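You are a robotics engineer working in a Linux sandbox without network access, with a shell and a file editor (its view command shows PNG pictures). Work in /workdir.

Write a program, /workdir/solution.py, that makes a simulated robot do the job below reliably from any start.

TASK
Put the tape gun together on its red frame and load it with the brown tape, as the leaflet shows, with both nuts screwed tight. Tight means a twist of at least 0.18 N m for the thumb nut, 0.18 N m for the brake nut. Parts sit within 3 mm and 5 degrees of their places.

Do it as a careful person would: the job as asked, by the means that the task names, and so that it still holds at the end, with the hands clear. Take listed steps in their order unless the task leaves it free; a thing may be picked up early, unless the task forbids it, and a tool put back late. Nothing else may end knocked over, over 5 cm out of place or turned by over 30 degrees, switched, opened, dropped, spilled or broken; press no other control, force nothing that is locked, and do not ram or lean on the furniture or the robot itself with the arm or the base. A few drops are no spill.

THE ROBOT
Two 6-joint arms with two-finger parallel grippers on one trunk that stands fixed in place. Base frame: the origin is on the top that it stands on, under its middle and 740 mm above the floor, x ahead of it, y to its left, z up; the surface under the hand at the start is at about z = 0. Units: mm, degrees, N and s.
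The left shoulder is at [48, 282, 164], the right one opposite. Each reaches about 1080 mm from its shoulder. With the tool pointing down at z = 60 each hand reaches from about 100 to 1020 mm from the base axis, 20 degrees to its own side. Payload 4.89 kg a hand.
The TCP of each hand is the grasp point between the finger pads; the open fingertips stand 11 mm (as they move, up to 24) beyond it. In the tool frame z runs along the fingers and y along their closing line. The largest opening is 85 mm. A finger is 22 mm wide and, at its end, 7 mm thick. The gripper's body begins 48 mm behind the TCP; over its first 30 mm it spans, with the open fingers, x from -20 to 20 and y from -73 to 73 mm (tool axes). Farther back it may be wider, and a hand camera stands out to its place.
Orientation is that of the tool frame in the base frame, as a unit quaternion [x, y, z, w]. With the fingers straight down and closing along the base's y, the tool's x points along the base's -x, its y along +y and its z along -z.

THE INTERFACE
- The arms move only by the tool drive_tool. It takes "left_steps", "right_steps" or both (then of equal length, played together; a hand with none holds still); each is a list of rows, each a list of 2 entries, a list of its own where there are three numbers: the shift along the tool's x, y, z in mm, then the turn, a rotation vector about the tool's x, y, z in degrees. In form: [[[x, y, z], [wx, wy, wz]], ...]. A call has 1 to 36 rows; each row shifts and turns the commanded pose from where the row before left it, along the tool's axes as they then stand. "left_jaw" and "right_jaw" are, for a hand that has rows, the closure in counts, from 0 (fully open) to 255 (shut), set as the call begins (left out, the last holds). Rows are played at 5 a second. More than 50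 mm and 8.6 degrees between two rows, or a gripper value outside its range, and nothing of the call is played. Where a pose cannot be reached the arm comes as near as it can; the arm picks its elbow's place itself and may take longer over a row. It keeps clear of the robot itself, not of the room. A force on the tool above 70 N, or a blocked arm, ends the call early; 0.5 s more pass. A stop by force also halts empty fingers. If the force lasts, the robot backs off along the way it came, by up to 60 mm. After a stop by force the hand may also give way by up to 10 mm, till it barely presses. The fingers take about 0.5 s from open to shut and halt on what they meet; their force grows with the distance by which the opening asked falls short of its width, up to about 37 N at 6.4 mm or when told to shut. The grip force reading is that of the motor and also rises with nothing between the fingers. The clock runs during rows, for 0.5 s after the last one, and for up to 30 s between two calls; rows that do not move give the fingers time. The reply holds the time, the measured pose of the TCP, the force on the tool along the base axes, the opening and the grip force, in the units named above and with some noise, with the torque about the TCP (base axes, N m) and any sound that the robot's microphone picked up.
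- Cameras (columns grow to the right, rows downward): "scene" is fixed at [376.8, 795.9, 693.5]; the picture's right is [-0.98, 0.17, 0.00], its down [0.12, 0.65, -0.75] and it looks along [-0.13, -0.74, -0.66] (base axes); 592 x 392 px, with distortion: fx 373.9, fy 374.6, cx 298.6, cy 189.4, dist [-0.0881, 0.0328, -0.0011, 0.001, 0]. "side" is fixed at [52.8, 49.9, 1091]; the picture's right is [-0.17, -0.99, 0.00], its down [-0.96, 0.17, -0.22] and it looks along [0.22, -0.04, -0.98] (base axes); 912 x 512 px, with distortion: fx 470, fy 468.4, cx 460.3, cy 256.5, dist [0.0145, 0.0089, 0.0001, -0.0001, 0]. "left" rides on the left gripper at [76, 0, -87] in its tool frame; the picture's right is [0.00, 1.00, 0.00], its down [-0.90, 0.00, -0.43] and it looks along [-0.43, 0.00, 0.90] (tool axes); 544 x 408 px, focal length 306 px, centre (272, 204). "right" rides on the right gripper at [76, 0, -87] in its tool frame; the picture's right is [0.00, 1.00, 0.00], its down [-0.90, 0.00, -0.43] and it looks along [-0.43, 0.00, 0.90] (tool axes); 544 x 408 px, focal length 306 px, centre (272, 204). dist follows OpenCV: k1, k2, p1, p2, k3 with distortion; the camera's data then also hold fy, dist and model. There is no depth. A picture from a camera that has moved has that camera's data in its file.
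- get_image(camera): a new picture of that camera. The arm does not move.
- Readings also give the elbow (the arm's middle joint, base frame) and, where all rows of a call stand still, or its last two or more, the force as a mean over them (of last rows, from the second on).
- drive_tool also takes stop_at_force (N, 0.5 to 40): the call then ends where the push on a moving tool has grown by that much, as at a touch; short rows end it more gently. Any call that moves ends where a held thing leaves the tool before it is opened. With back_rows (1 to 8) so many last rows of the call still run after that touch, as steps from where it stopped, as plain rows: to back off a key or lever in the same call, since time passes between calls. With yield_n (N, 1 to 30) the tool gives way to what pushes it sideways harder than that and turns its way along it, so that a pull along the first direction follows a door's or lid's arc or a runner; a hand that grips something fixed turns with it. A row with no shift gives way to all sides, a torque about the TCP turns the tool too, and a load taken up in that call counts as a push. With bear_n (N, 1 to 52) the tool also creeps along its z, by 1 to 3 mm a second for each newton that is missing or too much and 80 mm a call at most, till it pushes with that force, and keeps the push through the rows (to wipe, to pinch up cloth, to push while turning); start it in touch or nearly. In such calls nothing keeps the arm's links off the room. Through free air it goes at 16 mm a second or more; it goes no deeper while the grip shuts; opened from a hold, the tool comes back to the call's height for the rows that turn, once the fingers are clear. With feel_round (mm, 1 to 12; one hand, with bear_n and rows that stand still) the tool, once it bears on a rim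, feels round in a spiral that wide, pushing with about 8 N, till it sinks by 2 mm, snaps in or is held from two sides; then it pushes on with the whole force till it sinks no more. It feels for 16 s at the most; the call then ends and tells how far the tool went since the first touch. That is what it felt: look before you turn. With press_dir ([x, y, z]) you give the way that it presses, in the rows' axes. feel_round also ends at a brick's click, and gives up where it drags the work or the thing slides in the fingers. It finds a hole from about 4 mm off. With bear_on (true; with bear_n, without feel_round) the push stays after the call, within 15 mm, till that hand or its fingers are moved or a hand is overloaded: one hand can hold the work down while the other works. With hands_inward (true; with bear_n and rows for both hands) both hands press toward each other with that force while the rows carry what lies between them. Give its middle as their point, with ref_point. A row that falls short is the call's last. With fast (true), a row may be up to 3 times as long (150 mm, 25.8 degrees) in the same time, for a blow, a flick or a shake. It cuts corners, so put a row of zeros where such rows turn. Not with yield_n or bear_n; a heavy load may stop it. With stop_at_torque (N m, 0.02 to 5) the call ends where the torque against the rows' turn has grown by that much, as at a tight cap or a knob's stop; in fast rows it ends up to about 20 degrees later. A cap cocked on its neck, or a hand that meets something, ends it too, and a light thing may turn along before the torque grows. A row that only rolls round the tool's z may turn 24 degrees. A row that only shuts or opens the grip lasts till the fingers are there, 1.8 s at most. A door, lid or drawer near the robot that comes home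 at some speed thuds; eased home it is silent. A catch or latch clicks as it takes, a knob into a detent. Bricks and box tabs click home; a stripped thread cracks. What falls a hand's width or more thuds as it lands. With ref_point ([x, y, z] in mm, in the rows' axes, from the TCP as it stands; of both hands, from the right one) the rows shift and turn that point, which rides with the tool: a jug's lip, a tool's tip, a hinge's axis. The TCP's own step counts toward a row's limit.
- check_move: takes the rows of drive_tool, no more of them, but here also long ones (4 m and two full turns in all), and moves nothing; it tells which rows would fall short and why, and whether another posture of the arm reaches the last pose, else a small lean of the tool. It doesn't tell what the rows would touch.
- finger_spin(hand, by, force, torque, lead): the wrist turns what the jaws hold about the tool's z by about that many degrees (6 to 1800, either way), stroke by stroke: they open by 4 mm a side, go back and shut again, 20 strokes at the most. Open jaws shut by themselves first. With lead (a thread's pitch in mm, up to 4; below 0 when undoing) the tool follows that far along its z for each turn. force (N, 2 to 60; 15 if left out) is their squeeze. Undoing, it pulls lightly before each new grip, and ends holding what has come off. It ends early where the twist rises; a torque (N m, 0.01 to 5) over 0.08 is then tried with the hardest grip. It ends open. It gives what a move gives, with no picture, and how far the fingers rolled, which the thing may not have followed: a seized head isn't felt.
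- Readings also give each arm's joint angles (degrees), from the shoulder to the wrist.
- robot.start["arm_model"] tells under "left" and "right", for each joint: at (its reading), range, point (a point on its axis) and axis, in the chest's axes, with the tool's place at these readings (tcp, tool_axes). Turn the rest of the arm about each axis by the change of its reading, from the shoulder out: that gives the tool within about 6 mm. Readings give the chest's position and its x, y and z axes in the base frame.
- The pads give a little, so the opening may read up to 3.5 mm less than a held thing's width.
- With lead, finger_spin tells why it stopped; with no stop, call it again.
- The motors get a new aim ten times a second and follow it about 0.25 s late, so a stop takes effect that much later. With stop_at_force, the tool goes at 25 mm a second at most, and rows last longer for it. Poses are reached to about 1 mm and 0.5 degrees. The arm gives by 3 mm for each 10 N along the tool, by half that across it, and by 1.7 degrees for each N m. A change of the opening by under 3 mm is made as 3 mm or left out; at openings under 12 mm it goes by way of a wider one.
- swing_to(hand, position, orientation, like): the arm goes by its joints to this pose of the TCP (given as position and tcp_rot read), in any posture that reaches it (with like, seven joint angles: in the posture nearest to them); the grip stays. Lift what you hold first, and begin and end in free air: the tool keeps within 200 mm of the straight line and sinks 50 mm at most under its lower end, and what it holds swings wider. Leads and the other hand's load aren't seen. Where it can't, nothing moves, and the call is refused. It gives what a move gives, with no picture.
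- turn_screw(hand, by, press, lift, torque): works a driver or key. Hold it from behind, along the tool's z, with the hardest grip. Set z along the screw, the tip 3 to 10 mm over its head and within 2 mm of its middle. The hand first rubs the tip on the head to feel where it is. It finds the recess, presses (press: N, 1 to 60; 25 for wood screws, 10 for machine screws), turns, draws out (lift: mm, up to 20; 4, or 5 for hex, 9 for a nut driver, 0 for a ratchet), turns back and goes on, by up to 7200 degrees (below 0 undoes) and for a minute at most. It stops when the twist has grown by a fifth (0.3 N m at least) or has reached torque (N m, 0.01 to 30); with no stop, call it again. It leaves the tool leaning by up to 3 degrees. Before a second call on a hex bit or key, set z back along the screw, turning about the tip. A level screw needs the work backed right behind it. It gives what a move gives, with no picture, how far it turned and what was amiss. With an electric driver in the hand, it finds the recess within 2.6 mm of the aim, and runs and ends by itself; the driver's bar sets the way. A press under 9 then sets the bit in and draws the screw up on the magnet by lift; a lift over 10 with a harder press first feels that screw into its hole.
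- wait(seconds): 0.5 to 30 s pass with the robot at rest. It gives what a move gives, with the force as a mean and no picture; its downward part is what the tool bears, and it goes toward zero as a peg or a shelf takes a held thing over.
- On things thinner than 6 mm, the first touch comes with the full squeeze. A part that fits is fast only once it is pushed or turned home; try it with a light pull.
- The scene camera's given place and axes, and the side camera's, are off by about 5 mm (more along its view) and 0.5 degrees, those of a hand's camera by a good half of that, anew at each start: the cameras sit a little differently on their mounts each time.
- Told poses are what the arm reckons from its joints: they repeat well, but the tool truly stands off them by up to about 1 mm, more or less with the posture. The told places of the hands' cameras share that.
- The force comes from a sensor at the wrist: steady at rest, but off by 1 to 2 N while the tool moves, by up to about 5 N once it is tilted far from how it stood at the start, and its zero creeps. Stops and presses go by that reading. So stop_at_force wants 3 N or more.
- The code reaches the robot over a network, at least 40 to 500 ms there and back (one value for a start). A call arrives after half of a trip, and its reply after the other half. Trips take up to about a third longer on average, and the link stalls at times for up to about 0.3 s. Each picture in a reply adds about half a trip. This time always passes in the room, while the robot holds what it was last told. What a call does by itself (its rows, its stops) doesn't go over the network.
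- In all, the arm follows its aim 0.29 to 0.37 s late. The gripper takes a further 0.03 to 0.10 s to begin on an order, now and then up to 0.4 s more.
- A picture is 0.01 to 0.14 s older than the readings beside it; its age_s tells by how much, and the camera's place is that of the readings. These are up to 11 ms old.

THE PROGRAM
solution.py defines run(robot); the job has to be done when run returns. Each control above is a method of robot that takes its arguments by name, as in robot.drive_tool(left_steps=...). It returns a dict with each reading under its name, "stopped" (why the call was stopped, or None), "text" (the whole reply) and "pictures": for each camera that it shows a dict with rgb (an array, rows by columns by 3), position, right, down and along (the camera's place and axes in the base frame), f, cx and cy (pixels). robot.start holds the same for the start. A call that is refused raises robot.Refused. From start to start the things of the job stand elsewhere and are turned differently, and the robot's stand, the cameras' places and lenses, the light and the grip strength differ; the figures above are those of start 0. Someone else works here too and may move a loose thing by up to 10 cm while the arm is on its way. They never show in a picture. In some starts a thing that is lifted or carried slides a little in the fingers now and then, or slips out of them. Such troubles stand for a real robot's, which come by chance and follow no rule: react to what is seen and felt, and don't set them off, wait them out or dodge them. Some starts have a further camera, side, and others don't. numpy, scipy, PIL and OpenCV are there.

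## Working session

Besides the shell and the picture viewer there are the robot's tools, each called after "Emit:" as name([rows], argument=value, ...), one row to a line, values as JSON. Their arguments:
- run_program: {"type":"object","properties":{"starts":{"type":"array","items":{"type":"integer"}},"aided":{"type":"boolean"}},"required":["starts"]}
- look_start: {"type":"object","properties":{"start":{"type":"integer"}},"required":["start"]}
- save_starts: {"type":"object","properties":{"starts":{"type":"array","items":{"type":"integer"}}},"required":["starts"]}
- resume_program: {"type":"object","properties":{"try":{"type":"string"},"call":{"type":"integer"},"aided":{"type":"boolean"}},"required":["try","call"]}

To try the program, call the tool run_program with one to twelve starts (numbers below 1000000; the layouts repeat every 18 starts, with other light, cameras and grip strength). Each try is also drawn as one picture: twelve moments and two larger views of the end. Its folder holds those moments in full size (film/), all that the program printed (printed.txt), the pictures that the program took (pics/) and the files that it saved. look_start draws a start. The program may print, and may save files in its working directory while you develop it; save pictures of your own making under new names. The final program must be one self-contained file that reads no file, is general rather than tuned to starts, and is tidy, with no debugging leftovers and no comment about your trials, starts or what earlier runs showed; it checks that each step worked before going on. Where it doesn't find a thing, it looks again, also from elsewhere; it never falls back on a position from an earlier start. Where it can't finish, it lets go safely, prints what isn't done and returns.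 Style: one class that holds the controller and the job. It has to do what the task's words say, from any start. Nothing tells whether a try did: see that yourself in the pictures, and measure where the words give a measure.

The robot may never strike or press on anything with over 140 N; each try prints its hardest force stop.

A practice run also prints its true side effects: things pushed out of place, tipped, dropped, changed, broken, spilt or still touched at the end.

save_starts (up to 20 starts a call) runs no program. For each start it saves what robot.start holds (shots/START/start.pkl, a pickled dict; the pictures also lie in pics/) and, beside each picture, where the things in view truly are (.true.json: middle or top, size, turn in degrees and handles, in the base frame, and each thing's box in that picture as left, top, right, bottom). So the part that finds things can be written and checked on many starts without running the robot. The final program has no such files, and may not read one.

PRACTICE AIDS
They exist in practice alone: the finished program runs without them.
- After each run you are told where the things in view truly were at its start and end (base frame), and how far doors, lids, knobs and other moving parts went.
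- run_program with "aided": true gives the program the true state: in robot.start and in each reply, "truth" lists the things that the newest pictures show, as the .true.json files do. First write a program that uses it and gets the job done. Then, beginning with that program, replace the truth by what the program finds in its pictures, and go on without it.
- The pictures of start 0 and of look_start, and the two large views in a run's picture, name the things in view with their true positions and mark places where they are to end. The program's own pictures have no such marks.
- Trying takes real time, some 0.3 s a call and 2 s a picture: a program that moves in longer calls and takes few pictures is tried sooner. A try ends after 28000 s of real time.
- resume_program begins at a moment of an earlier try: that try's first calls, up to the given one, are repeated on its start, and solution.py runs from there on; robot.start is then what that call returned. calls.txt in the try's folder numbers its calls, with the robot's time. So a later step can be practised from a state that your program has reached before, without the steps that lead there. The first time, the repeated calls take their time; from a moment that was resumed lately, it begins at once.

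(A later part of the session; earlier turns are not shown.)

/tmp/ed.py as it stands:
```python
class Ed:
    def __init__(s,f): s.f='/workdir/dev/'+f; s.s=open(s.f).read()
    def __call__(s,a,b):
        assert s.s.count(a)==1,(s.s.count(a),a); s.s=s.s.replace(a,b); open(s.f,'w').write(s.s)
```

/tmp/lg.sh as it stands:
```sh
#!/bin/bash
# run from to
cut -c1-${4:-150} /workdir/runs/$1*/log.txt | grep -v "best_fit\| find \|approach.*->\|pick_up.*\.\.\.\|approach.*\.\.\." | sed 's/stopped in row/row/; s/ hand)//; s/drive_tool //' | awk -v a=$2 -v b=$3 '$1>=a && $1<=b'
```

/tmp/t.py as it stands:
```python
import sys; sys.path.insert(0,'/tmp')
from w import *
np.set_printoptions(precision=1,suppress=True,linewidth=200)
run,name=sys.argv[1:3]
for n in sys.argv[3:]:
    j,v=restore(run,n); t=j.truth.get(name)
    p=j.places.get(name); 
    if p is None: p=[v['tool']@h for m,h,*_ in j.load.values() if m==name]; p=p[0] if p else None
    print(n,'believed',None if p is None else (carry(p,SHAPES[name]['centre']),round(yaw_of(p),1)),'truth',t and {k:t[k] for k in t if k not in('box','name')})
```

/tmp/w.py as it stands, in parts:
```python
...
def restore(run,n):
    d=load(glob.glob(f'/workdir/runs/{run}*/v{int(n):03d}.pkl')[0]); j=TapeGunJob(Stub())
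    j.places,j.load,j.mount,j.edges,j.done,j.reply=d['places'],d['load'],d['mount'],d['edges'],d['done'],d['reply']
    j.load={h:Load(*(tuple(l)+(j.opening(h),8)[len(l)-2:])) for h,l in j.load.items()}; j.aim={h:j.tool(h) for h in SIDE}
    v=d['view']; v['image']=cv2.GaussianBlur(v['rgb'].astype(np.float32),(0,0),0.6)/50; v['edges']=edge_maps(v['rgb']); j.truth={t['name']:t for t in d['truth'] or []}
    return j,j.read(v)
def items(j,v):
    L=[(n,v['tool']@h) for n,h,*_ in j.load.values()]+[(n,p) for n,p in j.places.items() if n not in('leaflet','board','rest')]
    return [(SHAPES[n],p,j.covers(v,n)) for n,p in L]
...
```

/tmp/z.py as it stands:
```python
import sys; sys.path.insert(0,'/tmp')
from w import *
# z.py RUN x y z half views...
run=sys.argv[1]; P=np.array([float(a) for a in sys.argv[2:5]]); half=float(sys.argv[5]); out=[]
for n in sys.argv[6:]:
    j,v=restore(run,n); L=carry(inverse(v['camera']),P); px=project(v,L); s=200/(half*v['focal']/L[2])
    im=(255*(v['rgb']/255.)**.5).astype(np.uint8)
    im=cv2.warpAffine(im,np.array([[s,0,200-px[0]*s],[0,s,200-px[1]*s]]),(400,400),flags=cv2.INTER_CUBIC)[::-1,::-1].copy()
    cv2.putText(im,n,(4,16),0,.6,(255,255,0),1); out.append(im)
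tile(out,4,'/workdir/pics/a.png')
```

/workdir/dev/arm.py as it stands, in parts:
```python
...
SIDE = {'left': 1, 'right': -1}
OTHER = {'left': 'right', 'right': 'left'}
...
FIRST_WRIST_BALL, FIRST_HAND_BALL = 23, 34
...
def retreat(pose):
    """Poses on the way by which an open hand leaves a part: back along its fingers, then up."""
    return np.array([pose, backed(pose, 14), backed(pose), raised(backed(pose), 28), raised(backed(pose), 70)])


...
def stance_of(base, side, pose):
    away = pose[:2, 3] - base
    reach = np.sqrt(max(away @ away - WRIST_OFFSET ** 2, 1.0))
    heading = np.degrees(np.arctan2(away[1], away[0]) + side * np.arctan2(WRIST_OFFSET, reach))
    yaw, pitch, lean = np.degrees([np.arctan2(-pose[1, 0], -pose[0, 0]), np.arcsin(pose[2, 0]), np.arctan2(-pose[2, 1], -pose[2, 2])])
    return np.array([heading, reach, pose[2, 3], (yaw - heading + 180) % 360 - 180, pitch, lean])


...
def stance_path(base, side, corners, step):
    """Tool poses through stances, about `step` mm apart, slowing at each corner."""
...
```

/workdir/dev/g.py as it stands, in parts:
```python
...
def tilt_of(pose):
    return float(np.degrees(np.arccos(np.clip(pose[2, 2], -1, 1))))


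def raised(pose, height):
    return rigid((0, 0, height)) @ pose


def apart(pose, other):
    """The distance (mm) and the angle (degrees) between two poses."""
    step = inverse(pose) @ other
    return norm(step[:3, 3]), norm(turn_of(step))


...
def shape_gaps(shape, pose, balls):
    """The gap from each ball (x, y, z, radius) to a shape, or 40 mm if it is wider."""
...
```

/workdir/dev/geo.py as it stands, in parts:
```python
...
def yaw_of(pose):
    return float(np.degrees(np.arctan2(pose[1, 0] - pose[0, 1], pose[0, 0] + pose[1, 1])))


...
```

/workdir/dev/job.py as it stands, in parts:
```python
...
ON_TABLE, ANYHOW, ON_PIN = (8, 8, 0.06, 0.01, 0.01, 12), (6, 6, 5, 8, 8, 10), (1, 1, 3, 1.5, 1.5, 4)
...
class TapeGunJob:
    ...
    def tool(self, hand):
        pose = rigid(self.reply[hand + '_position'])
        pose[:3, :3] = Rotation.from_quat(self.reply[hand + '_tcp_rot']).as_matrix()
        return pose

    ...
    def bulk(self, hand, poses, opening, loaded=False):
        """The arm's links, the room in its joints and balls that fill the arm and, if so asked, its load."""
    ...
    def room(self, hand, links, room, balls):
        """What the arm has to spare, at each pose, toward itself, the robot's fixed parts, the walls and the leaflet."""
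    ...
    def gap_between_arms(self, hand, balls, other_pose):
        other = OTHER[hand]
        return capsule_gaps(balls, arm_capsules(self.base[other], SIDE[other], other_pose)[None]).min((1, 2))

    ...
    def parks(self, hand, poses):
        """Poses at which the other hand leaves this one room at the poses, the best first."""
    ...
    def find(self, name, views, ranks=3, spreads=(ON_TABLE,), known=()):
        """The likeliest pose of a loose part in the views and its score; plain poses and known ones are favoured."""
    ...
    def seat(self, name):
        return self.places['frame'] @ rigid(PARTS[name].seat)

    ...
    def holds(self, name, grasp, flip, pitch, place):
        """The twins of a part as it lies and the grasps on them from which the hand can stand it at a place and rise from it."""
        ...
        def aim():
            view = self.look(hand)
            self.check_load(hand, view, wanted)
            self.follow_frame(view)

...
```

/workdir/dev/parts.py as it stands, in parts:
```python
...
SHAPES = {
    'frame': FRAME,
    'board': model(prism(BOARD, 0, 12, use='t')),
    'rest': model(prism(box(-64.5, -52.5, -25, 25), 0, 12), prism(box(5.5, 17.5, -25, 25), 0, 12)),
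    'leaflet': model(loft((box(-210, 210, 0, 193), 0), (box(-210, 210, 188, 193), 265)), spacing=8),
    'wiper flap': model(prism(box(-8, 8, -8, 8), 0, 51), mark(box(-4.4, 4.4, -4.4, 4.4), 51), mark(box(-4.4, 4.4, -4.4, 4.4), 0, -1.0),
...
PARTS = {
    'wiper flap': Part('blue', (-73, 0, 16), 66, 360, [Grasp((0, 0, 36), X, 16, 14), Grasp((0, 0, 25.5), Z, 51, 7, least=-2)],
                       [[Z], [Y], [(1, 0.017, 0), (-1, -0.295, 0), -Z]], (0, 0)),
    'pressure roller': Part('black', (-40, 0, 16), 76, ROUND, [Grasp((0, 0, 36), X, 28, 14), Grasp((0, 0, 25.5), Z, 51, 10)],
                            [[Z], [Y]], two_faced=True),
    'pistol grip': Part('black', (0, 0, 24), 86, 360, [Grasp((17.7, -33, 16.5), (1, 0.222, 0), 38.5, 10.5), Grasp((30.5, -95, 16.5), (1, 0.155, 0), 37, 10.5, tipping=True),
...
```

```bash
cd /workdir; python3 - <<'E'
import sys; sys.path.insert(0,'/tmp')
from ed import Ed
e=Ed('job.py')
e('''        balls = self.bulk(hand, np.array(poses), 60)[2]
        gaps = [self.gap_between_arms(hand, balls, spot).min() for spot in spots]
        worth = [min(gap, 70) - apart(present, spot)[0] / 40 for gap, spot in zip(gaps, spots)]
        return [spots[k] for k in np.argsort(worth)[::-1] if gaps[k] > 26]

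    def make_room(self, hand, poses):
        other = OTHER[hand]
        for spot in self.parks(hand, poses)[:4]:
            with suppress(RuntimeError):
''','''        balls = self.bulk(hand, np.array(poses), 60)[2]
        return [spot for spot in spots if self.gap_between_arms(hand, balls, spot).min() > 26]

    def make_room(self, hand, poses):
        """Parks the other arm where it is out of the way of this one's going to the poses."""
        other, base, side = OTHER[hand], self.base[hand], SIDE[hand]
        way = stance_path(base, side, [stance_of(base, side, pose) for pose in (self.aim[hand], *poses[::-1])], 150)
        bulks = [self.bulk(hand, np.array(stops), 60)[2] for stops in (poses, way)]

        def worth(spot):
            there, passing = (self.gap_between_arms(hand, balls, spot).min() for balls in bulks)
            return min(there, 70) + min(passing, 35) - apart(self.tool(other), spot)[0] / 40

        for spot in sorted(self.parks(hand, poses), key=worth, reverse=True)[:4]:
            with suppress(RuntimeError):
''')
e('''"""Poses at which the other hand leaves this one room at the poses, the best first."""''','''"""Poses at which the other hand leaves this one room at the poses."""''')
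e('''        return [raised(pose @ plan.grasp, height) for pose in (self.places[name], plan.place) for height in (0, 110)]''',
  '''        return [raised(pose @ plan.grasp, height) for pose in (self.places[name], plan.place) for height in (110, 0)]''')
e('''for pose in (self.aim[hand], *poses[::-1])], 150)''','''for pose in (self.aim[hand], *poses)], 150)''')
E
python3 dev/drops.py 018; python3 /tmp/w.py raw 3 018_start51:58 59 60 61 62 63
```

```text
018_start49
  wiper flap       v21 from -100.0 -123.4 66.6 y22.6 t0.2 -> ([-131.0, -141.0, 8.0], 'tilt', 90) picks 3 views 13 
  pressure roller  v36 from -264.5 -3.7 67.0 y95.9 t0.1 -> ([-264.0, -4.0, 26.0], 'tilt', 0) picks 1 views 9 
  pistol grip      v49 from -319.3 -19.1 66.6 y-41.8 t0.4 -> ([-341.0, -80.0, 22.0], 'tilt', 0) picks 1 views 10 
  cheek bar        v61 from -30.6 -6.8 114.7 y-5.5 t0.1 -> ([-103.0, -49.0, 12.0], 'tilt', 170) picks 1 views 9 
  thumb nut        v72 from -30.2 -62.8 66.3 y97.9 t0.2 -> ([-21.0, -63.0, 8.0], 'tilt', 0) picks 2 views 13 
  tape hub         v87 from -85.4 -78.5 66.1 y-179.3 t0.3 -> ([-95.0, -81.0, 32.0], 'tilt', 9) picks 1 views 10 
  parcel tape      v99 from 164.0 -112.3 67.0 y89.1 t0.1 -> ([148.0, -93.0, 24.0], 'tilt', 0) picks 1 views 9 
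  brake disc       v110 from 197.2 -32.2 33.7 y92.7 t0.0 -> ([198.0, -33.0, 5.0], 'tilt', 0) picks 1 views 9 
  brake nut        v121 from 163.5 158.8 67.3 y89.4 t0.1 -> ([163.0, 159.0, 8.0], 'tilt', 0) picks 1 views 11 
018_start50
  wiper flap       v23 from -117.6 -157.3 114.2 y124.1 t0.4 -> ([-147.0, -189.0, 8.0], 'tilt', 90) picks 3 views 14 
  pressure roller  v39 from -63.1 -44.8 79.3 y112.8 t0.2 -> ([-63.0, -82.0, 14.0], 'tilt', 90) picks 2 views 11 
  pistol grip      v52 from -285.3 -87.2 67.3 y-155.0 t0.3 -> ([-321.0, -44.0, 22.0], 'tilt', 0) picks 1 views 10 
  cheek bar        v64 from -84.8 34.8 113.4 y8.4 t0.1 -> ([-114.0, 71.0, 13.0], 'tilt', 11) picks 4 views 22 
  thumb nut        v88 from 32.9 -148.1 114.3 y94.1 t0.3 -> None picks 3 views 16 
  tape hub         v106 from 222.5 -108.9 34.4 y90.5 t0.2 -> ([225.0, -106.0, 26.0], 'tilt', 0) picks 1 views 9 
  parcel tape      v117 from 398.0 4.8 33.7 y89.4 t0.1 -> ([386.0, 8.0, 24.0], 'tilt', 0) picks 1 views 9 
  brake disc       v129 from 339.0 -154.4 67.0 y105.0 t0.5 -> ([338.0, -150.0, 5.0], 'tilt', 0) picks 1 views 9 
  brake nut        v140 from 143.7 142.5 113.4 y107.3 t0.2 -> ([141.0, 122.0, 8.0], 'tilt', 180) picks 19 views 55 FAILED
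  brake nut        v151 from slip -> ([189.0, 122.0, 18.0], 'tilt', 90) picks 16 views 44 FAILED
018_start51
  wiper flap       v21 from -79.4 -180.3 67.1 y44.8 t0.1 -> ([-119.0, -167.0, 8.0], 'tilt', 90) picks 3 views 13 
  pressure roller  v36 from -285.8 -87.7 67.6 y123.7 t0.5 -> ([-286.0, -89.0, 26.0], 'tilt', 0) picks 1 views 9 
  pistol grip      v47 from -447.1 30.8 33.7 y163.9 t0.3 -> ([-458.0, 84.0, 22.0], 'tilt', 0) picks 1 views 9 
  cheek bar        v58 from -149.3 40.1 86.4 y17.4 t0.3 -> ([-169.0, 25.0, 8.0], 'tilt', 6) picks 0 views 95 FAILED
018_start52
  wiper flap       v21 from -94.2 23.1 83.6 y2.4 t0.2 -> ([-104.0, 36.0, 16.0], 'tilt', 90) picks 4 views 15 
  pressure roller  v38 from -236.6 87.9 68.0 y59.4 t0.2 -> ([-262.0, 106.0, 14.0], 'tilt', 90) picks 2 views 25 
  pistol grip      v65 from -282.8 -48.8 69.1 y-46.9 t0.6 -> ([-306.0, -96.0, 22.0], 'tilt', 0) picks 1 views 9 
  cheek bar        v76 from -27.8 9.5 114.0 y0.5 t0.3 -> ([-64.0, 2.0, 71.0], 'tilt', 7) picks 17 views 174 FAILED
  cheek bar        v140 from slip -> ([-39.0, -63.0, 35.0], 'tilt', 148) picks 5 views 110 FAILED
```

View /workdir/pics/a.png

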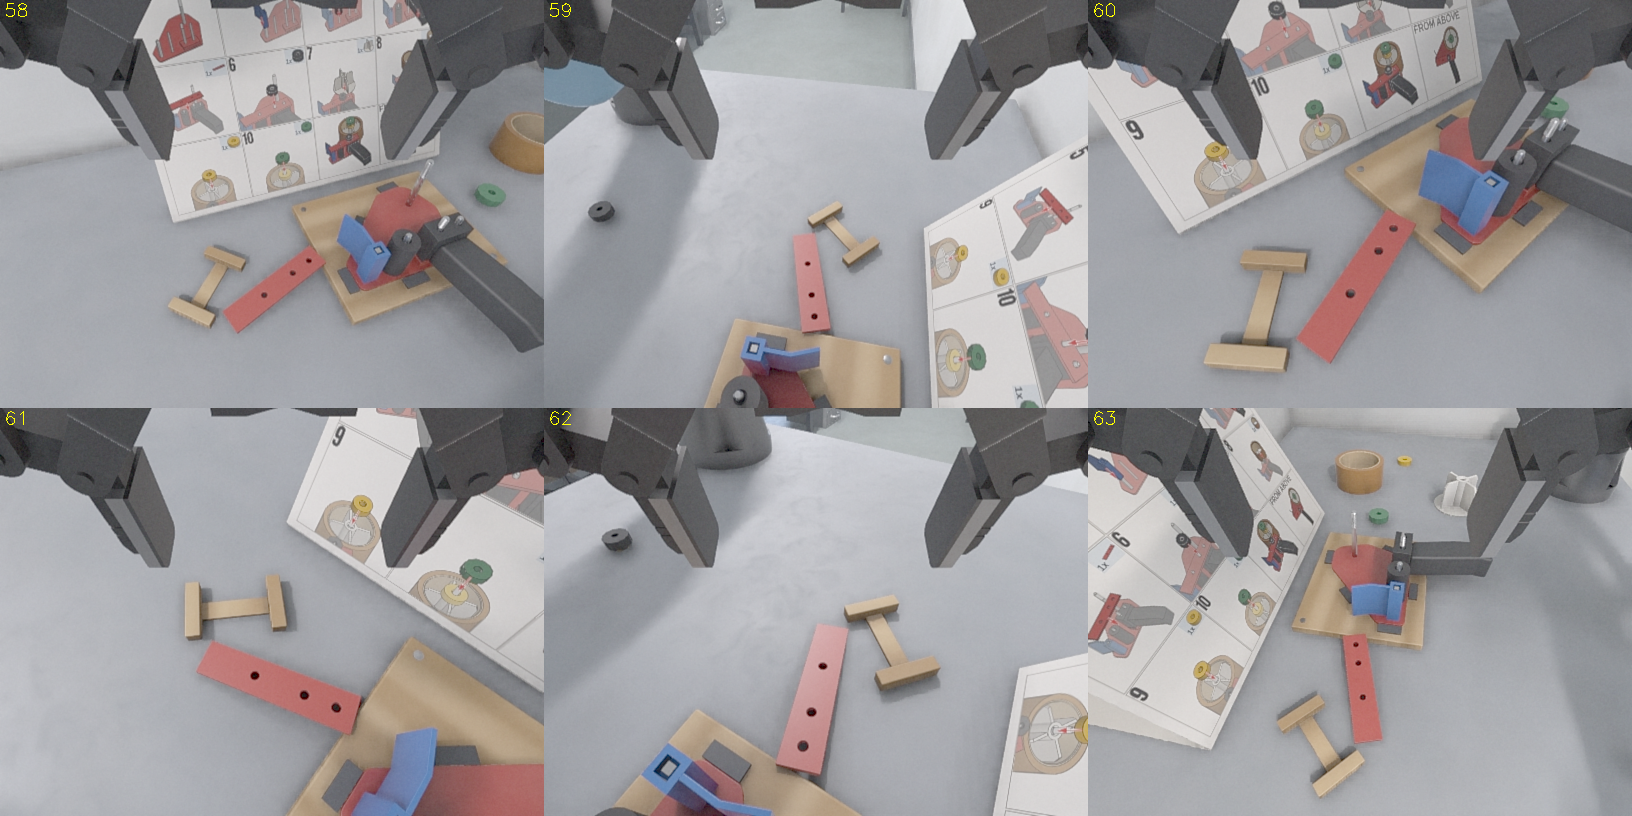

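```bash
cd /workdir; grep -n "DROP cheek" runs/018_start51/log.txt; a=$(grep "DROP cheek" runs/018_start51/log.txt | awk '{print $1}'); cut -c1-150 runs/018_start51/log.txt | awk -v a=$a '$1>=a && $1<=a+45'; python3 /tmp/t.py 018_start51 'cheek bar' 60 61 62 63 64
```

```text
218: 358   780 DROP cheek bar from <-149.3 40.1 86.4 y17.4 t0.3>
 358   780 DROP cheek bar from <-149.3 40.1 86.4 y17.4 t0.3>
 359   782   put_on_pin cheek bar Plan(30 left w28 o50 at<388.5 -35.6 84.5 y-89.7 t0.0>) RAISED dropped cheek bar
 359   782   search cheek bar ...
 367   798     look v058 right <362.1 134.5 256.3 y-20.2 t15.4> w84.7
 371   807     look v059 right <432.9 50.3 255.6 y100.2 t14.8> w84.7
 371   807     find cheek bar (view view) -> (<419.9 89.7 12.0 y-72.5 t0.0> 1.45)
 371   807     best_fit cheek bar (view view) [3] (1 1 3 1.50 1.50 4) -> (<388.7 -59.3 67.6 y-90.2 t1.4> 0.38)
 371   807     study cheek bar <419.9 89.7 12.0 y-72.5 t0.0> ...
 375   817       look v060 right <403.9 120.0 153.1 y-39.8 t14.9> w84.7
 379   825       look v061 right <431.6 128.3 151.8 y39.9 t0.3> w84.7
 383   833       look v062 right <419.2 101.3 152.9 y119.9 t15.1> w84.7
 383   833       find cheek bar [3] -> (<420.2 89.0 8.2 y-72.5 t5.8> 1.58)
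 383   833     choose cheek bar -> None
 383   833     choose cheek bar -> None
 383   833     choose cheek bar -> None
 383   833     choose cheek bar -> None
 383   833   obstacle cheek bar -> None
 383   833   approach cheek bar False ...
 383   833     choose cheek bar False -> None
 383   833   approach cheek bar False RAISED no hand can get at the cheek bar
 383   833   search cheek bar ...
 391   862     look v063 left <402.7 174.2 255.8 y-79.9 t15.0> w85.3
 397   873     look v064 left <364.3 70.5 255.9 y40.0 t15.3> w85.3
 397   873     find cheek bar (view view) -> (<418.8 92.3 12.0 y-72.6 t0.0> 1.47)
 397   873     best_fit cheek bar (view view) [3] (1 1 3 1.50 1.50 4) -> (<389.7 -59.2 65.2 y-87.6 t2.8> 0.37)
 397   873     study cheek bar <418.8 92.3 12.0 y-72.6 t0.0> ...
 401   883       look v065 left <413.8 127.0 152.9 y-100.1 t15.1> w85.3
60 believed (array([412.8, 112.1,  14. ]), -72.5) truth {'centre': [413.0, 112.0, 8.0], 'size': [123.0, 28.0, 4.0], 'yaw': -73.0, 'tilt': 6, 'foot_top_z': [0.0, 16.0]}
61 believed (array([412.8, 112.1,  14. ]), -72.5) truth {'centre': [413.0, 112.0, 8.0], 'size': [123.0, 28.0, 4.0], 'yaw': -73.0, 'tilt': 6, 'foot_top_z': [0.0, 16.0]}
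62 believed (array([412.8, 112.1,  14. ]), -72.5) truth {'centre': [413.0, 112.0, 8.0], 'size': [123.0, 28.0, 4.0], 'yaw': -73.0, 'tilt': 6, 'foot_top_z': [0.0, 16.0]}
63 believed None truth {'centre': [413.0, 112.0, 8.0], 'size': [123.0, 28.0, 4.0], 'yaw': -73.0, 'tilt': 6, 'foot_top_z': [0.0, 16.0]}
64 believed None truth {'centre': [413.0, 112.0, 8.0], 'size': [123.0, 28.0, 4.0], 'yaw': -73.0, 'tilt': 6, 'foot_top_z': [0.0, 16.0]}
```

```bash
cd /workdir; cat > /tmp/q2.py <<'E'
import sys; sys.path.insert(0,'/tmp')
from w import *
np.set_printoptions(precision=1,suppress=True,linewidth=200)
j,v=restore('018_start51',62); n='cheek bar'
vs=[restore('018_start51',k)[1] for k in (60,61,62)]; del j.places[n]
p,s=j.find(n,vs,spreads=(ON_TABLE,ANYHOW)); j.places[n]=p; print(p[:3,3],tilt_of(p), j.places['rest'][:3,3],yaw_of(j.places['rest']))
for g in PARTS[n].grasps:
  for flip in (1,-1):
    H=j.holds(n,g,flip,0,j.seat(n)); print(g,flip,len(H))
    for tw,pose in H:
      for h in SIDE:
        P=p@tw@pose
        for op in (50,39):
            e=j.bulk(h,retreat(P),op)
            print('  ',h,op,'room',j.room(h,*e).min().round(1),{m:shape_gaps(SHAPES[m],q,e[2][:,FIRST_WRIST_BALL:]).min().round(1) for m,q in j.places.items() if shape_gaps(SHAPES[m],q,e[2][:,FIRST_WRIST_BALL:]).min()<10},(e[2][:,FIRST_WRIST_BALL:,2]-e[2][:,FIRST_WRIST_BALL:,3]).min().round(1))
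E
python3 /tmp/q2.py; a=$(grep "DROP cheek" runs/018_start50/log.txt | awk '{print $1}'); /tmp/lg.sh 018_start50 $a $((a+110)) | grep -v "choose\|obstacle"; python3 /tmp/t.py 018_start50 'cheek bar' 69 70 71 72 73 74 75 76 77 78 79 80 81 82
```

```text
[420.2  89.    8.2] 5.780755974023022 [430.5 137.3   0. ] -66.48430839894714
Grasp(point=(-22, 0, 2), axis=array([0., 1., 0.]), width=28, depth=9, least=0, undercut=9, pitch=90, tipping=False) 1 1
   left 50 room 52.0 {'rest': np.float64(-7.6)} 0.3
   left 39 room 52.0 {'rest': np.float64(-7.4), 'cheek bar': np.float64(5.3)} -1.2
   right 50 room 52.0 {'rest': np.float64(-7.6)} 0.3
   right 39 room 52.0 {'rest': np.float64(-7.4), 'cheek bar': np.float64(5.3)} -1.2
Grasp(point=(-22, 0, 2), axis=array([0., 1., 0.]), width=28, depth=9, least=0, undercut=9, pitch=90, tipping=False) -1 1
   left 50 room 52.0 {'rest': np.float64(-7.6)} 0.3
   left 39 room 52.0 {'rest': np.float64(-7.4), 'cheek bar': np.float64(5.3)} -1.2
   right 50 room 52.0 {'rest': np.float64(-7.6)} 0.3
   right 39 room 52.0 {'rest': np.float64(-7.4), 'cheek bar': np.float64(5.3)} -1.2
Grasp(point=(-22, 0, 2), axis=array([0., 1., 0.]), width=28, depth=2, least=0, undercut=0, pitch=90, tipping=False) 1 1
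   left 50 room 52.0 {'rest': np.float64(-3.2)} 8.2
   left 39 room 52.0 {'rest': np.float64(-4.9), 'cheek bar': np.float64(5.3)} 6.6
   right 50 room 52.0 {'rest': np.float64(-3.2)} 8.2
   right 39 room 52.0 {'rest': np.float64(-4.9), 'cheek bar': np.float64(5.3)} 6.6
Grasp(point=(-22, 0, 2), axis=array([0., 1., 0.]), width=28, depth=2, least=0, undercut=0, pitch=90, tipping=False) -1 1
   left 50 room 52.0 {'rest': np.float64(-3.2)} 8.2
   left 39 room 52.0 {'rest': np.float64(-4.9), 'cheek bar': np.float64(5.3)} 6.6
   right 50 room 52.0 {'rest': np.float64(-3.2)} 8.2
   right 39 room 52.0 {'rest': np.float64(-4.9), 'cheek bar': np.float64(5.3)} 6.6
 413   889 DROP cheek bar from <-84.8 34.8 113.4 y8.4 t0.1>
 414   891   put_on_pin cheek bar Plan(30 left w28 o50 at<386.9 14.1 84.6 y-89.6 t0.0>) RAISED dropped cheek bar
 414   891   search cheek bar ...
 420   901     look v064 right <346.2 80.9 256.4 y-20.1 t14.9> w84.7
 424   909     look v065 right <416.3 -3.8 255.4 y99.7 t15.2> w84.7
 424   909     study cheek bar <469.5 90.3 12.0 y-50.4 t0.0> ...
 431   926       look v066 left <457.1 120.7 153.2 y-99.9 t14.9> w85.1
 435   933       look v067 left <478.3 100.1 151.6 y-20.2 t0.1> w85.1
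 439   941       look v068 left <448.3 98.1 153.1 y60.0 t15.3> w85.1
 443   951     look v069 left <458.2 112.8 145.6 y-56.8 t7.5> w85.1
 443   951     sight cheek bar view -> True
 448   965     lower left <457.6 108.8 37.8 y-56.0 t7.4> -> -0.72
 450   971   pick_up cheek bar Plan(110 left w28 o39 at<386.9 14.1 92.5 y-89.6 t0.0>) RAISED the fingers did not close on the cheek bar as they should
 457   982     look v070 left <449.8 123.9 147.5 y-56.2 t30.6> w85.1
 457   982     sight cheek bar view -> True
 463   996     look v071 right <459.1 122.7 119.0 y-59.0 t23.9> w84.7
 463   996     sight cheek bar view -> True
 467  1008     lower right <466.4 112.4 38.9 y-58.1 t24.0> -> -0.70
 469  1013   pick_up cheek bar Plan(87 right w28 o50 at<386.9 12.9 95.0 y90.4 t24.0>) RAISED the fingers did not close on the cheek bar as they should
 478  1034     look v072 left <460.2 123.1 118.5 y121.8 t23.8> w85.1
 478  1034     sight cheek bar view -> False
 478  1034   approach cheek bar False RAISED the cheek bar is not where it was
 478  1034   search cheek bar ...
 483  1048     look v073 left <456.1 172.1 255.4 y-79.8 t14.8> w85.1
 487  1057     look v074 left <419.1 69.1 256.0 y39.9 t15.3> w85.1
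 487  1057     study cheek bar <495.2 104.6 12.0 y-54.0 t0.0> ...
 491  1067       look v075 left <483.3 135.7 152.9 y-99.6 t14.9> w84.7
 495  1075       look v076 left <551.1 98.1 132.2 y-20.0 t21.9> w84.7
 499  1083       look v077 left <474.9 112.9 152.5 y60.0 t15.2> w84.7
 503  1094     look v078 left <483.0 122.5 116.4 y-57.0 t0.2> w84.7
 503  1094     sight cheek bar view -> True
 507  1105     lower left <483.6 122.8 36.5 y-56.2 t0.0> -> 1.23
 509  1111   pick_up cheek bar Plan(95 left w28 o50 at<386.9 14.1 92.5 y-89.6 t0.0>) RAISED the fingers did not close on the cheek bar as they should
 518  1130     look v079 right <483.5 123.5 117.1 y124.1 t0.3> w84.7
 518  1130     sight cheek bar view -> True
 522  1134     look v080 right <490.4 124.5 116.2 y123.1 t0.4> w84.7
 522  1134     sight cheek bar view -> True
69 believed (array([457.6, 107.7,  15.4]), -56.7) truth {'centre': [457.0, 107.0, 13.0], 'size': [123.0, 28.0, 4.0], 'yaw': -55.0, 'tilt': 11, 'foot_top_z': [0.0, 26.0]}
70 believed (array([456.9, 107.2,  15.4]), -55.8) truth {'centre': [467.0, 114.0, 12.0], 'size': [123.0, 28.0, 4.0], 'yaw': -53.0, 'tilt': 10, 'foot_top_z': [0.0, 24.0]}
71 believed (array([466.9, 109.5,  14. ]), 121.0) truth {'centre': [467.0, 114.0, 12.0], 'size': [123.0, 28.0, 4.0], 'yaw': -53.0, 'tilt': 10, 'foot_top_z': [0.0, 24.0]}
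72 believed (array([467.8, 110. ,  14. ]), 121.9) truth {'centre': [482.0, 123.0, 11.0], 'size': [123.0, 28.0, 4.0], 'yaw': -53.0, 'tilt': 9, 'foot_top_z': [0.0, 22.0]}
73 believed None truth {'centre': [482.0, 123.0, 11.0], 'size': [123.0, 28.0, 4.0], 'yaw': -53.0, 'tilt': 9, 'foot_top_z': [0.0, 22.0]}
74 believed None truth {'centre': [482.0, 123.0, 11.0], 'size': [123.0, 28.0, 4.0], 'yaw': -53.0, 'tilt': 9, 'foot_top_z': [0.0, 22.0]}
75 believed (array([481.4, 123.6,  14. ]), -54.0) truth {'centre': [482.0, 123.0, 11.0], 'size': [123.0, 28.0, 4.0], 'yaw': -53.0, 'tilt': 9, 'foot_top_z': [0.0, 22.0]}
76 believed (array([481.4, 123.6,  14. ]), -54.0) truth {'centre': [482.0, 123.0, 11.0], 'size': [123.0, 28.0, 4.0], 'yaw': -53.0, 'tilt': 9, 'foot_top_z': [0.0, 22.0]}
77 believed (array([481.4, 123.6,  14. ]), -54.0) truth {'centre': [482.0, 123.0, 11.0], 'size': [123.0, 28.0, 4.0], 'yaw': -53.0, 'tilt': 9, 'foot_top_z': [0.0, 22.0]}
78 believed (array([483., 124.,  14.]), -57.1) truth {'centre': [482.0, 123.0, 11.0], 'size': [123.0, 28.0, 4.0], 'yaw': -53.0, 'tilt': 9, 'foot_top_z': [0.0, 22.0]}
79 believed (array([482.7, 124.1,  14. ]), -56.2) truth {'centre': [491.0, 128.0, 10.0], 'size': [123.0, 28.0, 4.0], 'yaw': -53.0, 'tilt': 8, 'foot_top_z': [0.0, 21.0]}
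80 believed (array([489.8, 126. ,  14. ]), -57.4) truth {'centre': [491.0, 128.0, 10.0], 'size': [123.0, 28.0, 4.0], 'yaw': -53.0, 'tilt': 8, 'foot_top_z': [0.0, 21.0]}
81 believed (array([489.5, 128.1,  14. ]), 123.6) truth {'centre': [491.0, 128.0, 10.0], 'size': [123.0, 28.0, 4.0], 'yaw': -53.0, 'tilt': 8, 'foot_top_z': [0.0, 21.0]}
82 believed (array([490.4, 129.4,  14. ]), -53.2) truth {'centre': [491.0, 128.0, 10.0], 'size': [123.0, 28.0, 4.0], 'yaw': -53.0, 'tilt': 8, 'foot_top_z': [0.0, 21.0]}
```

```bash
cd /workdir; a=$(grep "DROP cheek" runs/018_start52/log.txt | awk '{print $1}'); /tmp/lg.sh 018_start52 $a $((a+95)) 140| grep -v "choose\|obstacle"; python3 /tmp/t.py 018_start52 'cheek bar' 78 81 82 83 84 85 | cut -c1-170; python3 /tmp/z.py 018_start52 380 -60 60 100 76 78 80 81 82 83 84 85
```

```text
 466   964 DROP cheek bar from <-27.8 9.5 114.0 y0.5 t0.3>
 467   965   put_on_pin cheek bar Plan(29 left w28 o50 at<286.1 -85.9 84.5 y-90.0 t0.0>) RAISED dropped cheek bar
 467   965   search cheek bar ...
 472   971     look v076 left <286.3 -80.9 264.6 y-120.1 t0.2> w84.9
 476   980     look v077 left <372.3 -49.9 246.7 y20.0 t22.1> w84.9
 476   980     study cheek bar <288.2 -67.4 68.0 y-89.0 t0.0> ...
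 482   991       look v078 right <278.9 -36.8 208.7 y-39.9 t14.9> w84.9
 486   998       look v079 right <305.6 -28.3 207.5 y40.0 t0.2> w84.9
 490  1004       look v080 right <294.3 -54.7 208.7 y120.0 t15.2> w84.9
 494  1011     look v081 right <286.3 -43.3 146.6 y89.4 t0.2> w84.9
 494  1011     sight cheek bar view -> True
 498  1020     lower right <287.6 -45.2 92.5 y91.3 t0.0> -> 0.03
 502  1025     look v082 right <287.4 -45.6 139.4 y91.5 t0.2> w27.9
 502  1025       in hand cheek bar: shift [-5.4  0.1 -1.7] turn [-0.1  6.9 -0.7] 
 502  1025   put_on_pin cheek bar Plan(85 right w28 o50 at<286.1 -85.9 92.4 y-90.0 t0.0>) ...
 507  1040     look v083 right <286.0 -77.8 136.4 y-90.7 t6.5> w27.9
 507  1040       in hand cheek bar: shift [-0.  0.  0.] turn [-0.1  0.1  0.1] 
 510  1044    ! right [284.5, -79.5, 112.7] F[-0.1, -0.3, 0.8] w27.9 row 4 (right: touch
 510  1044     lower right <284.3 -79.6 88.9 y-89.7 t6.9> 6 -> 23.79
 513  1047     look v084 right <284.5 -79.8 120.9 y-89.7 t6.9> w27.9
 513  1047       in hand cheek bar: shift [ 0.  -0.  -0.1] turn [-0.1 -0.   0.1] 
 516  1051    ! right [283.2, -79.6, 112.7] F[-0.4, 0.2, 1.0] w27.9 row 4 (right: touch
 516  1051     lower right <283.4 -79.7 88.8 y-91.0 t6.9> 6 -> 23.87
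 519  1053     look v085 right <283.5 -79.8 120.8 y-90.7 t6.5> w27.9
 519  1053       in hand cheek bar: shift [ 0.  -0.  -0.2] turn [-0.1 -0.2  0.1] 
 522  1058    ! right [283.8, -77.4, 112.8] F[-0.3, 0.4, 0.8] w27.9 row 3 (right: touch
 522  1058     lower right <283.6 -78.3 88.5 y-91.0 t6.7> 6 -> 24.30
 525  1060     look v086 right <283.4 -78.9 120.3 y-91.3 t7.0> w27.9
 525  1060       in hand cheek bar: shift [-0.  0.  0.] turn [-0.  -0.2  0. ] 
 528  1064    ! right [282.9, -81.8, 112.8] F[-0.3, 0.6, 1.1] w27.9 row 4 (right: touch
 528  1064     lower right <283.5 -81.4 88.9 y-91.0 t6.5> 6 -> 23.90
 529  1065   put_on_pin cheek bar Plan(85 right w28 o50 at<286.1 -85.9 92.4 y-90.0 t0.0>) RAISED the cheek bar does not go onto its pin
 530  1067   put_down right [4] ...
 534  1077    ! right [320.3, 286.3, 25.2] F[0.3, -0.2, 0.5] w27.9 row 9 (right: touch
 534  1077     lower right <320.2 286.2 21.0 y-90.3 t6.5> -> 4.18
 546  1099     look v087 right <319.8 278.0 100.6 y89.8 t0.2> w84.9
 546  1099     sight cheek bar view -> True
 550  1103     look v088 right <319.8 285.9 100.9 y89.8 t0.2> w84.9
 550  1103     sight cheek bar view -> True
 554  1113     lower right <319.9 286.3 24.5 y90.0 t0.0> -> 0.24
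 558  1118     look v089 right <319.5 286.6 46.9 y90.3 t0.2> w27.9
 558  1118       in hand cheek bar: shift [ 0.   0.  -0.3] turn [ 0.  -0.  -0.1] 
 558  1118   put_on_pin cheek bar Plan(68 right w28 o50 at<283.3 -87.5 92.4 y-90.7 t0.0>) ...
78 believed (array([287.8, -43.9,  70. ]), -89.0) truth {'centre': [288.0, -44.0, 71.0], 'size': [123.0, 28.0, 4.0], 'yaw': -88.0, 'tilt': 7, 'foot_top_z': [61.0, 81.0]}
81 believed (array([285.7, -44.7,  70. ]), 89.3) truth {'centre': [288.0, -44.0, 71.0], 'size': [123.0, 28.0, 4.0], 'yaw': -88.0, 'tilt': 7, 'foot_top_z': [61.0, 81.0]}
82 believed (array([287.5, -47.2, 116.7]), 91.4) truth {'centre': [288.0, -44.0, 118.0], 'size': [123.0, 28.0, 4.0], 'yaw': -88.0, 'tilt': 7, 'foot_top_z': [108.0, 128.0]
83 believed (array([285.9, -84. , 115.9]), -90.1) truth {'centre': [286.0, -82.0, 115.0], 'size': [123.0, 28.0, 4.0], 'yaw': 90.0, 'tilt': 1, 'foot_top_z': [113.0, 118.0]
84 believed (array([284.5, -86.2, 100.4]), -89.2) truth {'centre': [284.0, -84.0, 100.0], 'size': [123.0, 28.0, 4.0], 'yaw': 91.0, 'tilt': 1, 'foot_top_z': [97.0, 102.0]}
85 believed (array([283.4, -86. , 100.4]), -90.2) truth {'centre': [283.0, -84.0, 100.0], 'size': [123.0, 28.0, 4.0], 'yaw': 90.0, 'tilt': 0, 'foot_top_z': [97.0, 102.0]}
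```

View /workdir/pics/a.png

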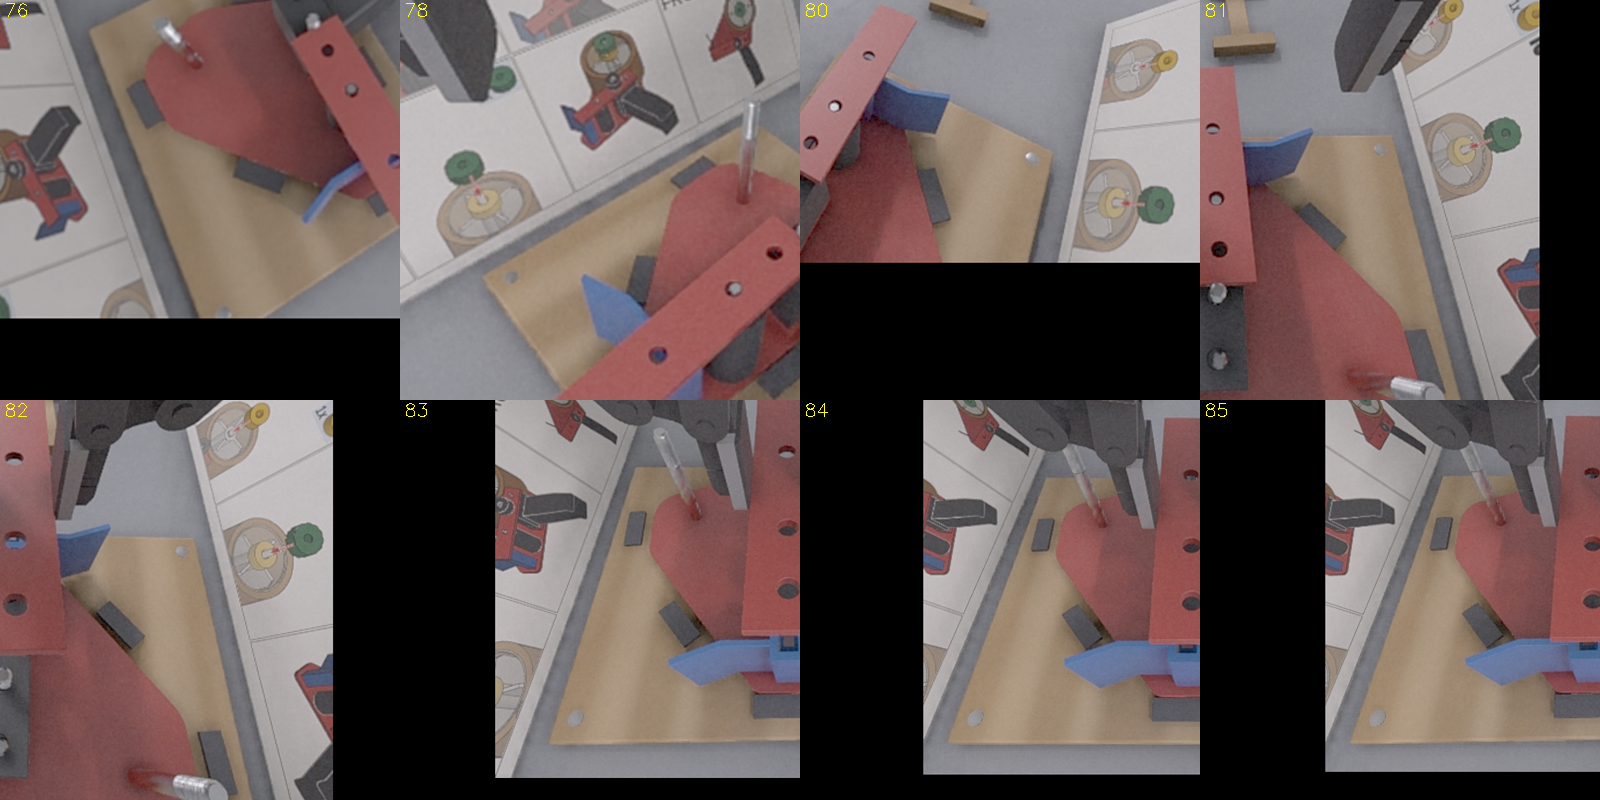

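```bash
cd /workdir; /tmp/lg.sh 018_start52 558 680 140| grep -v "choose\|obstacle\|in hand\|lower\|sight" | head -50; python3 /tmp/t.py 018_start52 'cheek bar' 89 90 91 92 | cut -c1-170;  python3 /tmp/t.py 018_start52 'tape gun frame' 70 2>&1 | tail -1 | cut -c1-100; python3 /tmp/w.py full 3 018_start52:87 89 90 91 92 93
```

```text
 558  1118     look v089 right <319.5 286.6 46.9 y90.3 t0.2> w27.9
 558  1118   put_on_pin cheek bar Plan(68 right w28 o50 at<283.3 -87.5 92.4 y-90.7 t0.0>) ...
 564  1135     look v090 right <283.7 -86.9 138.2 y-90.2 t0.5> w27.9
 567  1139    ! right [282.9, -87.7, 114.4] F[-0.1, 0.2, 0.6] w27.9 row 4 (right: touch
 570  1142     look v091 right <282.8 -87.8 122.3 y-90.7 t0.3> w27.9
 573  1146    ! right [282.7, -87.4, 114.1] F[-0.3, 0.1, 0.1] w27.9 row 4 (right: touch
 576  1148     look v092 right <283.8 -88.0 122.6 y-90.7 t0.3> w27.9
 579  1153    ! right [283.1, -85.7, 114.0] F[-0.2, 0.2, 0.5] w27.9 row 4 (right: touch
 582  1155     look v093 right <282.7 -86.1 122.4 y-90.7 t0.6> w27.9
 585  1159    ! right [282.4, -88.9, 114.2] F[-0.1, -0.4, 0.6] w27.9 row 3 (right: touch
 586  1160   put_on_pin cheek bar Plan(68 right w28 o50 at<283.3 -87.5 92.4 y-90.7 t0.0>) RAISED the cheek bar does not go onto its pin
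 587  1162   put_down right [4] ...
 591  1173    ! right [320.1, 278.2, 24.6] F[-0.3, -0.3, -0.1] w27.9 row 10 (right: touch
 601  1193     look v094 right <320.4 277.7 101.1 y90.2 t0.4> w84.9
 609  1208     look v095 right <319.7 283.2 47.0 y90.2 t0.1> w27.9
 609  1208   put_on_pin cheek bar Plan(59 right w28 o50 at<283.0 -87.0 92.4 y89.2 t0.0>) ...
 613  1217     look v096 right <283.5 -87.6 139.7 y89.3 t0.3> w27.9
 616  1222    ! right [283.5, -82.8, 114.7] F[0.2, -0.1, 0.3] w27.9 row 4 (right: touch
 619  1224     look v097 right <283.4 -82.2 122.7 y88.8 t0.3> w27.9
 622  1228    ! right [283.4, -82.9, 115.0] F[-0.1, -0.1, 0.4] w27.9 row 3 (right: touch
 625  1230     look v098 right <283.4 -82.0 122.2 y88.8 t0.2> w27.9
 628  1235    ! right [283.0, -84.3, 114.6] F[-0.4, 0.2, 0.9] w27.9 row 3 (right: touch
 631  1237     look v099 right <282.7 -85.2 122.2 y89.8 t0.2> w27.9
 634  1242    ! right [283.1, -81.4, 113.9] F[-0.2, -0.3, -0.3] w27.9 row 4 (right: touch
 635  1243   put_on_pin cheek bar Plan(59 right w28 o50 at<283.0 -87.0 92.4 y89.2 t0.0>) RAISED the cheek bar does not go onto its pin
 636  1244   put_down right [4] ...
 639  1254    ! right [320.1, 279.1, 24.7] F[-0.2, -0.1, -0.1] w27.9 row 10 (right: touch
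 648  1266     look v100 right <320.0 278.8 101.2 y90.3 t0.4> w84.3
 654  1282   pick_up cheek bar Plan(59 right w28 o50 at<282.8 -83.2 92.4 y89.4 t0.0>) RAISED the fingers did not close on the cheek bar as t
 662  1298     look v101 right <320.1 279.9 101.2 y-89.8 t0.4> w85.2
 666  1301     look v102 right <315.4 275.9 100.8 y-89.3 t0.3> w85.2
 674  1316     look v103 right <315.0 275.1 47.4 y-89.5 t0.2> w27.9
 674  1316   put_on_pin cheek bar Plan(73 right w28 o50 at<282.8 -83.2 92.4 y-90.6 t0.0>) ...
 678  1326     look v104 right <282.0 -82.9 138.6 y-90.5 t0.3> w27.9
89 believed (array([319.5, 284.9,  24.1]), 90.1) truth {'centre': [320.0, 282.0, 24.0], 'size': [123.0, 28.0, 4.0], 'yaw': 90.0, 'tilt': 0, 'foot_top_z': [22.0, 26.0]}
90 believed (array([283.7, -85.2, 115.7]), -90.3) truth {'centre': [284.0, -83.0, 116.0], 'size': [123.0, 28.0, 4.0], 'yaw': -90.0, 'tilt': 0, 'foot_top_z': [113.0, 118.0
91 believed (array([282.9, -85.7,  99.9]), -90.8) truth {'centre': [283.0, -84.0, 100.0], 'size': [123.0, 28.0, 4.0], 'yaw': -91.0, 'tilt': 0, 'foot_top_z': [97.0, 102.0]
92 believed (array([283.9, -86.1, 100.3]), -90.8) truth {'centre': [284.0, -84.0, 100.0], 'size': [123.0, 28.0, 4.0], 'yaw': -91.0, 'tilt': 0, 'foot_top_z': [97.0, 102.0]
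70 believed None truth {'centre': [331.0, -98.0, 52.0], 'size': [155.0, 119.0, 80.0], 'yaw': -90.0, 
```

View /workdir/pics/a.png

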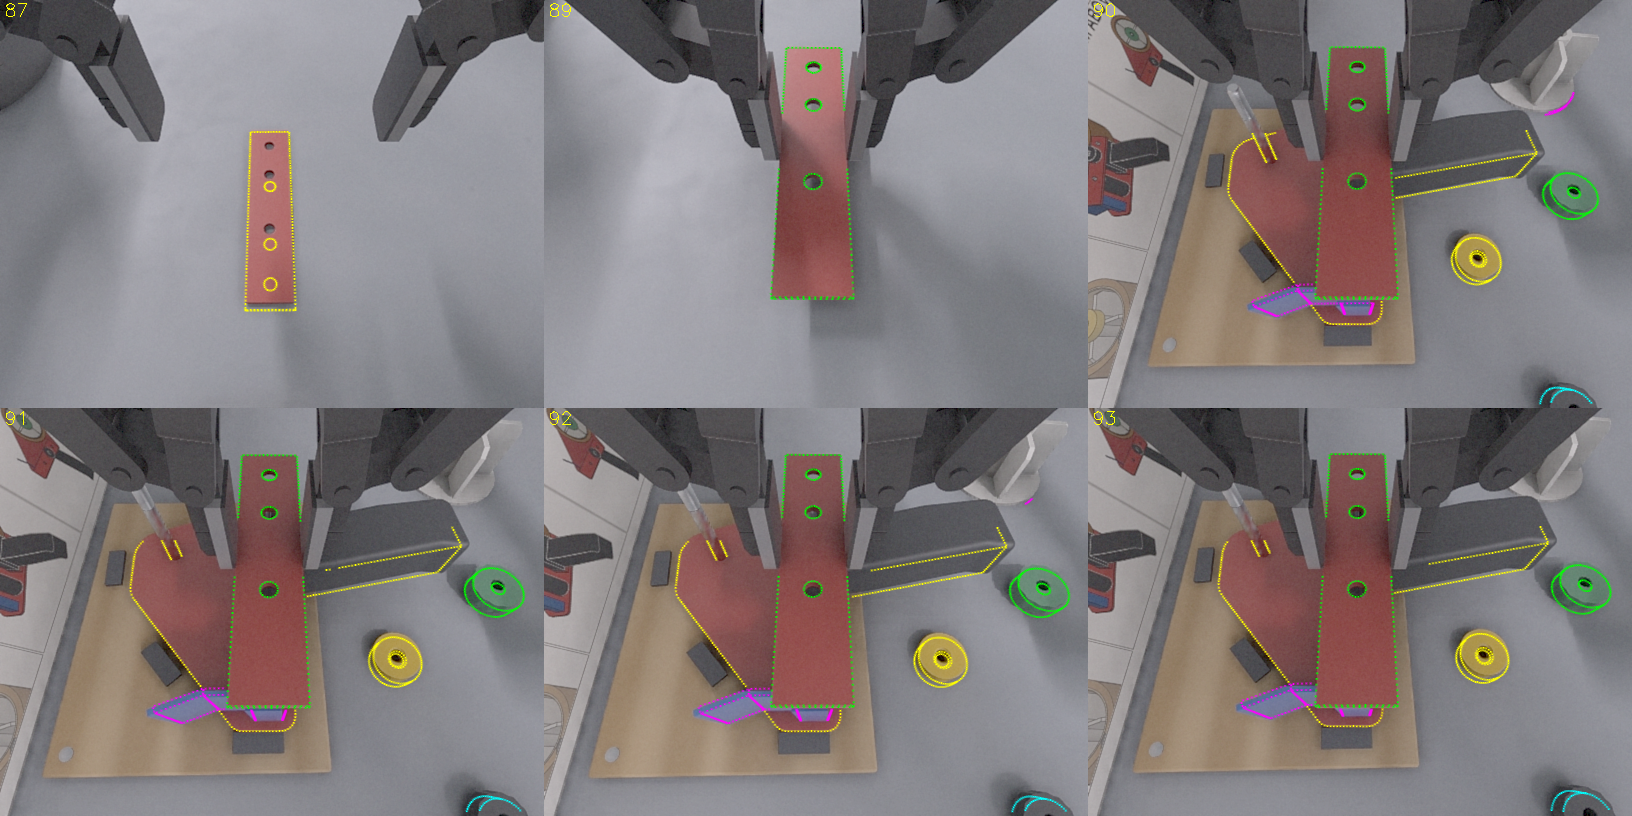

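```bash
cd /workdir; for n in 70 83 86 90 96; do python3 /tmp/t.py 018_start52 'tape gun frame' $n | cut -c1-170; done; python3 /tmp/t.py 018_start52 'pistol grip' 74 83 86 90 96 | cut -c1-190
```

```text
70 believed None truth {'centre': [331.0, -98.0, 52.0], 'size': [155.0, 119.0, 80.0], 'yaw': -90.0, 'tilt': 0, 'foot_top_z': [12.0, 92.0]}
83 believed None truth {'centre': [327.0, -98.0, 54.0], 'size': [155.0, 119.0, 80.0], 'yaw': -91.0, 'tilt': 3, 'foot_top_z': [10.0, 98.0]}
86 believed None truth {'centre': [327.0, -98.0, 54.0], 'size': [155.0, 119.0, 80.0], 'yaw': -91.0, 'tilt': 3, 'foot_top_z': [10.0, 98.0]}
90 believed None truth {'centre': [327.0, -98.0, 54.0], 'size': [155.0, 119.0, 80.0], 'yaw': -91.0, 'tilt': 3, 'foot_top_z': [10.0, 98.0]}
96 believed None truth {'centre': [327.0, -98.0, 54.0], 'size': [155.0, 119.0, 80.0], 'yaw': -91.0, 'tilt': 3, 'foot_top_z': [10.0, 98.0]}
74 believed (array([ 232.6, -127.6,   46. ]), -90.1) truth {'centre': [234.0, -128.0, 45.0], 'size': [62.0, 133.0, 44.0], 'yaw': -90.0, 'tilt': 2, 'foot_top_z': [20.0, 69.0]}
83 believed (array([ 232.6, -127.6,   46. ]), -90.1) truth {'centre': [229.0, -125.0, 51.0], 'size': [62.0, 133.0, 44.0], 'yaw': -91.0, 'tilt': 1, 'foot_top_z': [28.0, 74.0]}
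86 believed (array([ 229.3, -128.6,   46. ]), -90.8) truth {'centre': [229.0, -125.0, 51.0], 'size': [62.0, 133.0, 44.0], 'yaw': -91.0, 'tilt': 1, 'foot_top_z': [28.0, 74.0]}
90 believed (array([ 229.3, -128.5,   46. ]), -90.8) truth {'centre': [229.0, -125.0, 51.0], 'size': [62.0, 133.0, 44.0], 'yaw': -91.0, 'tilt': 1, 'foot_top_z': [28.0, 74.0]}
96 believed (array([ 228.8, -127.9,   46. ]), -91.0) truth {'centre': [229.0, -125.0, 51.0], 'size': [62.0, 133.0, 44.0], 'yaw': -91.0, 'tilt': 1, 'foot_top_z': [28.0, 74.0]}
```

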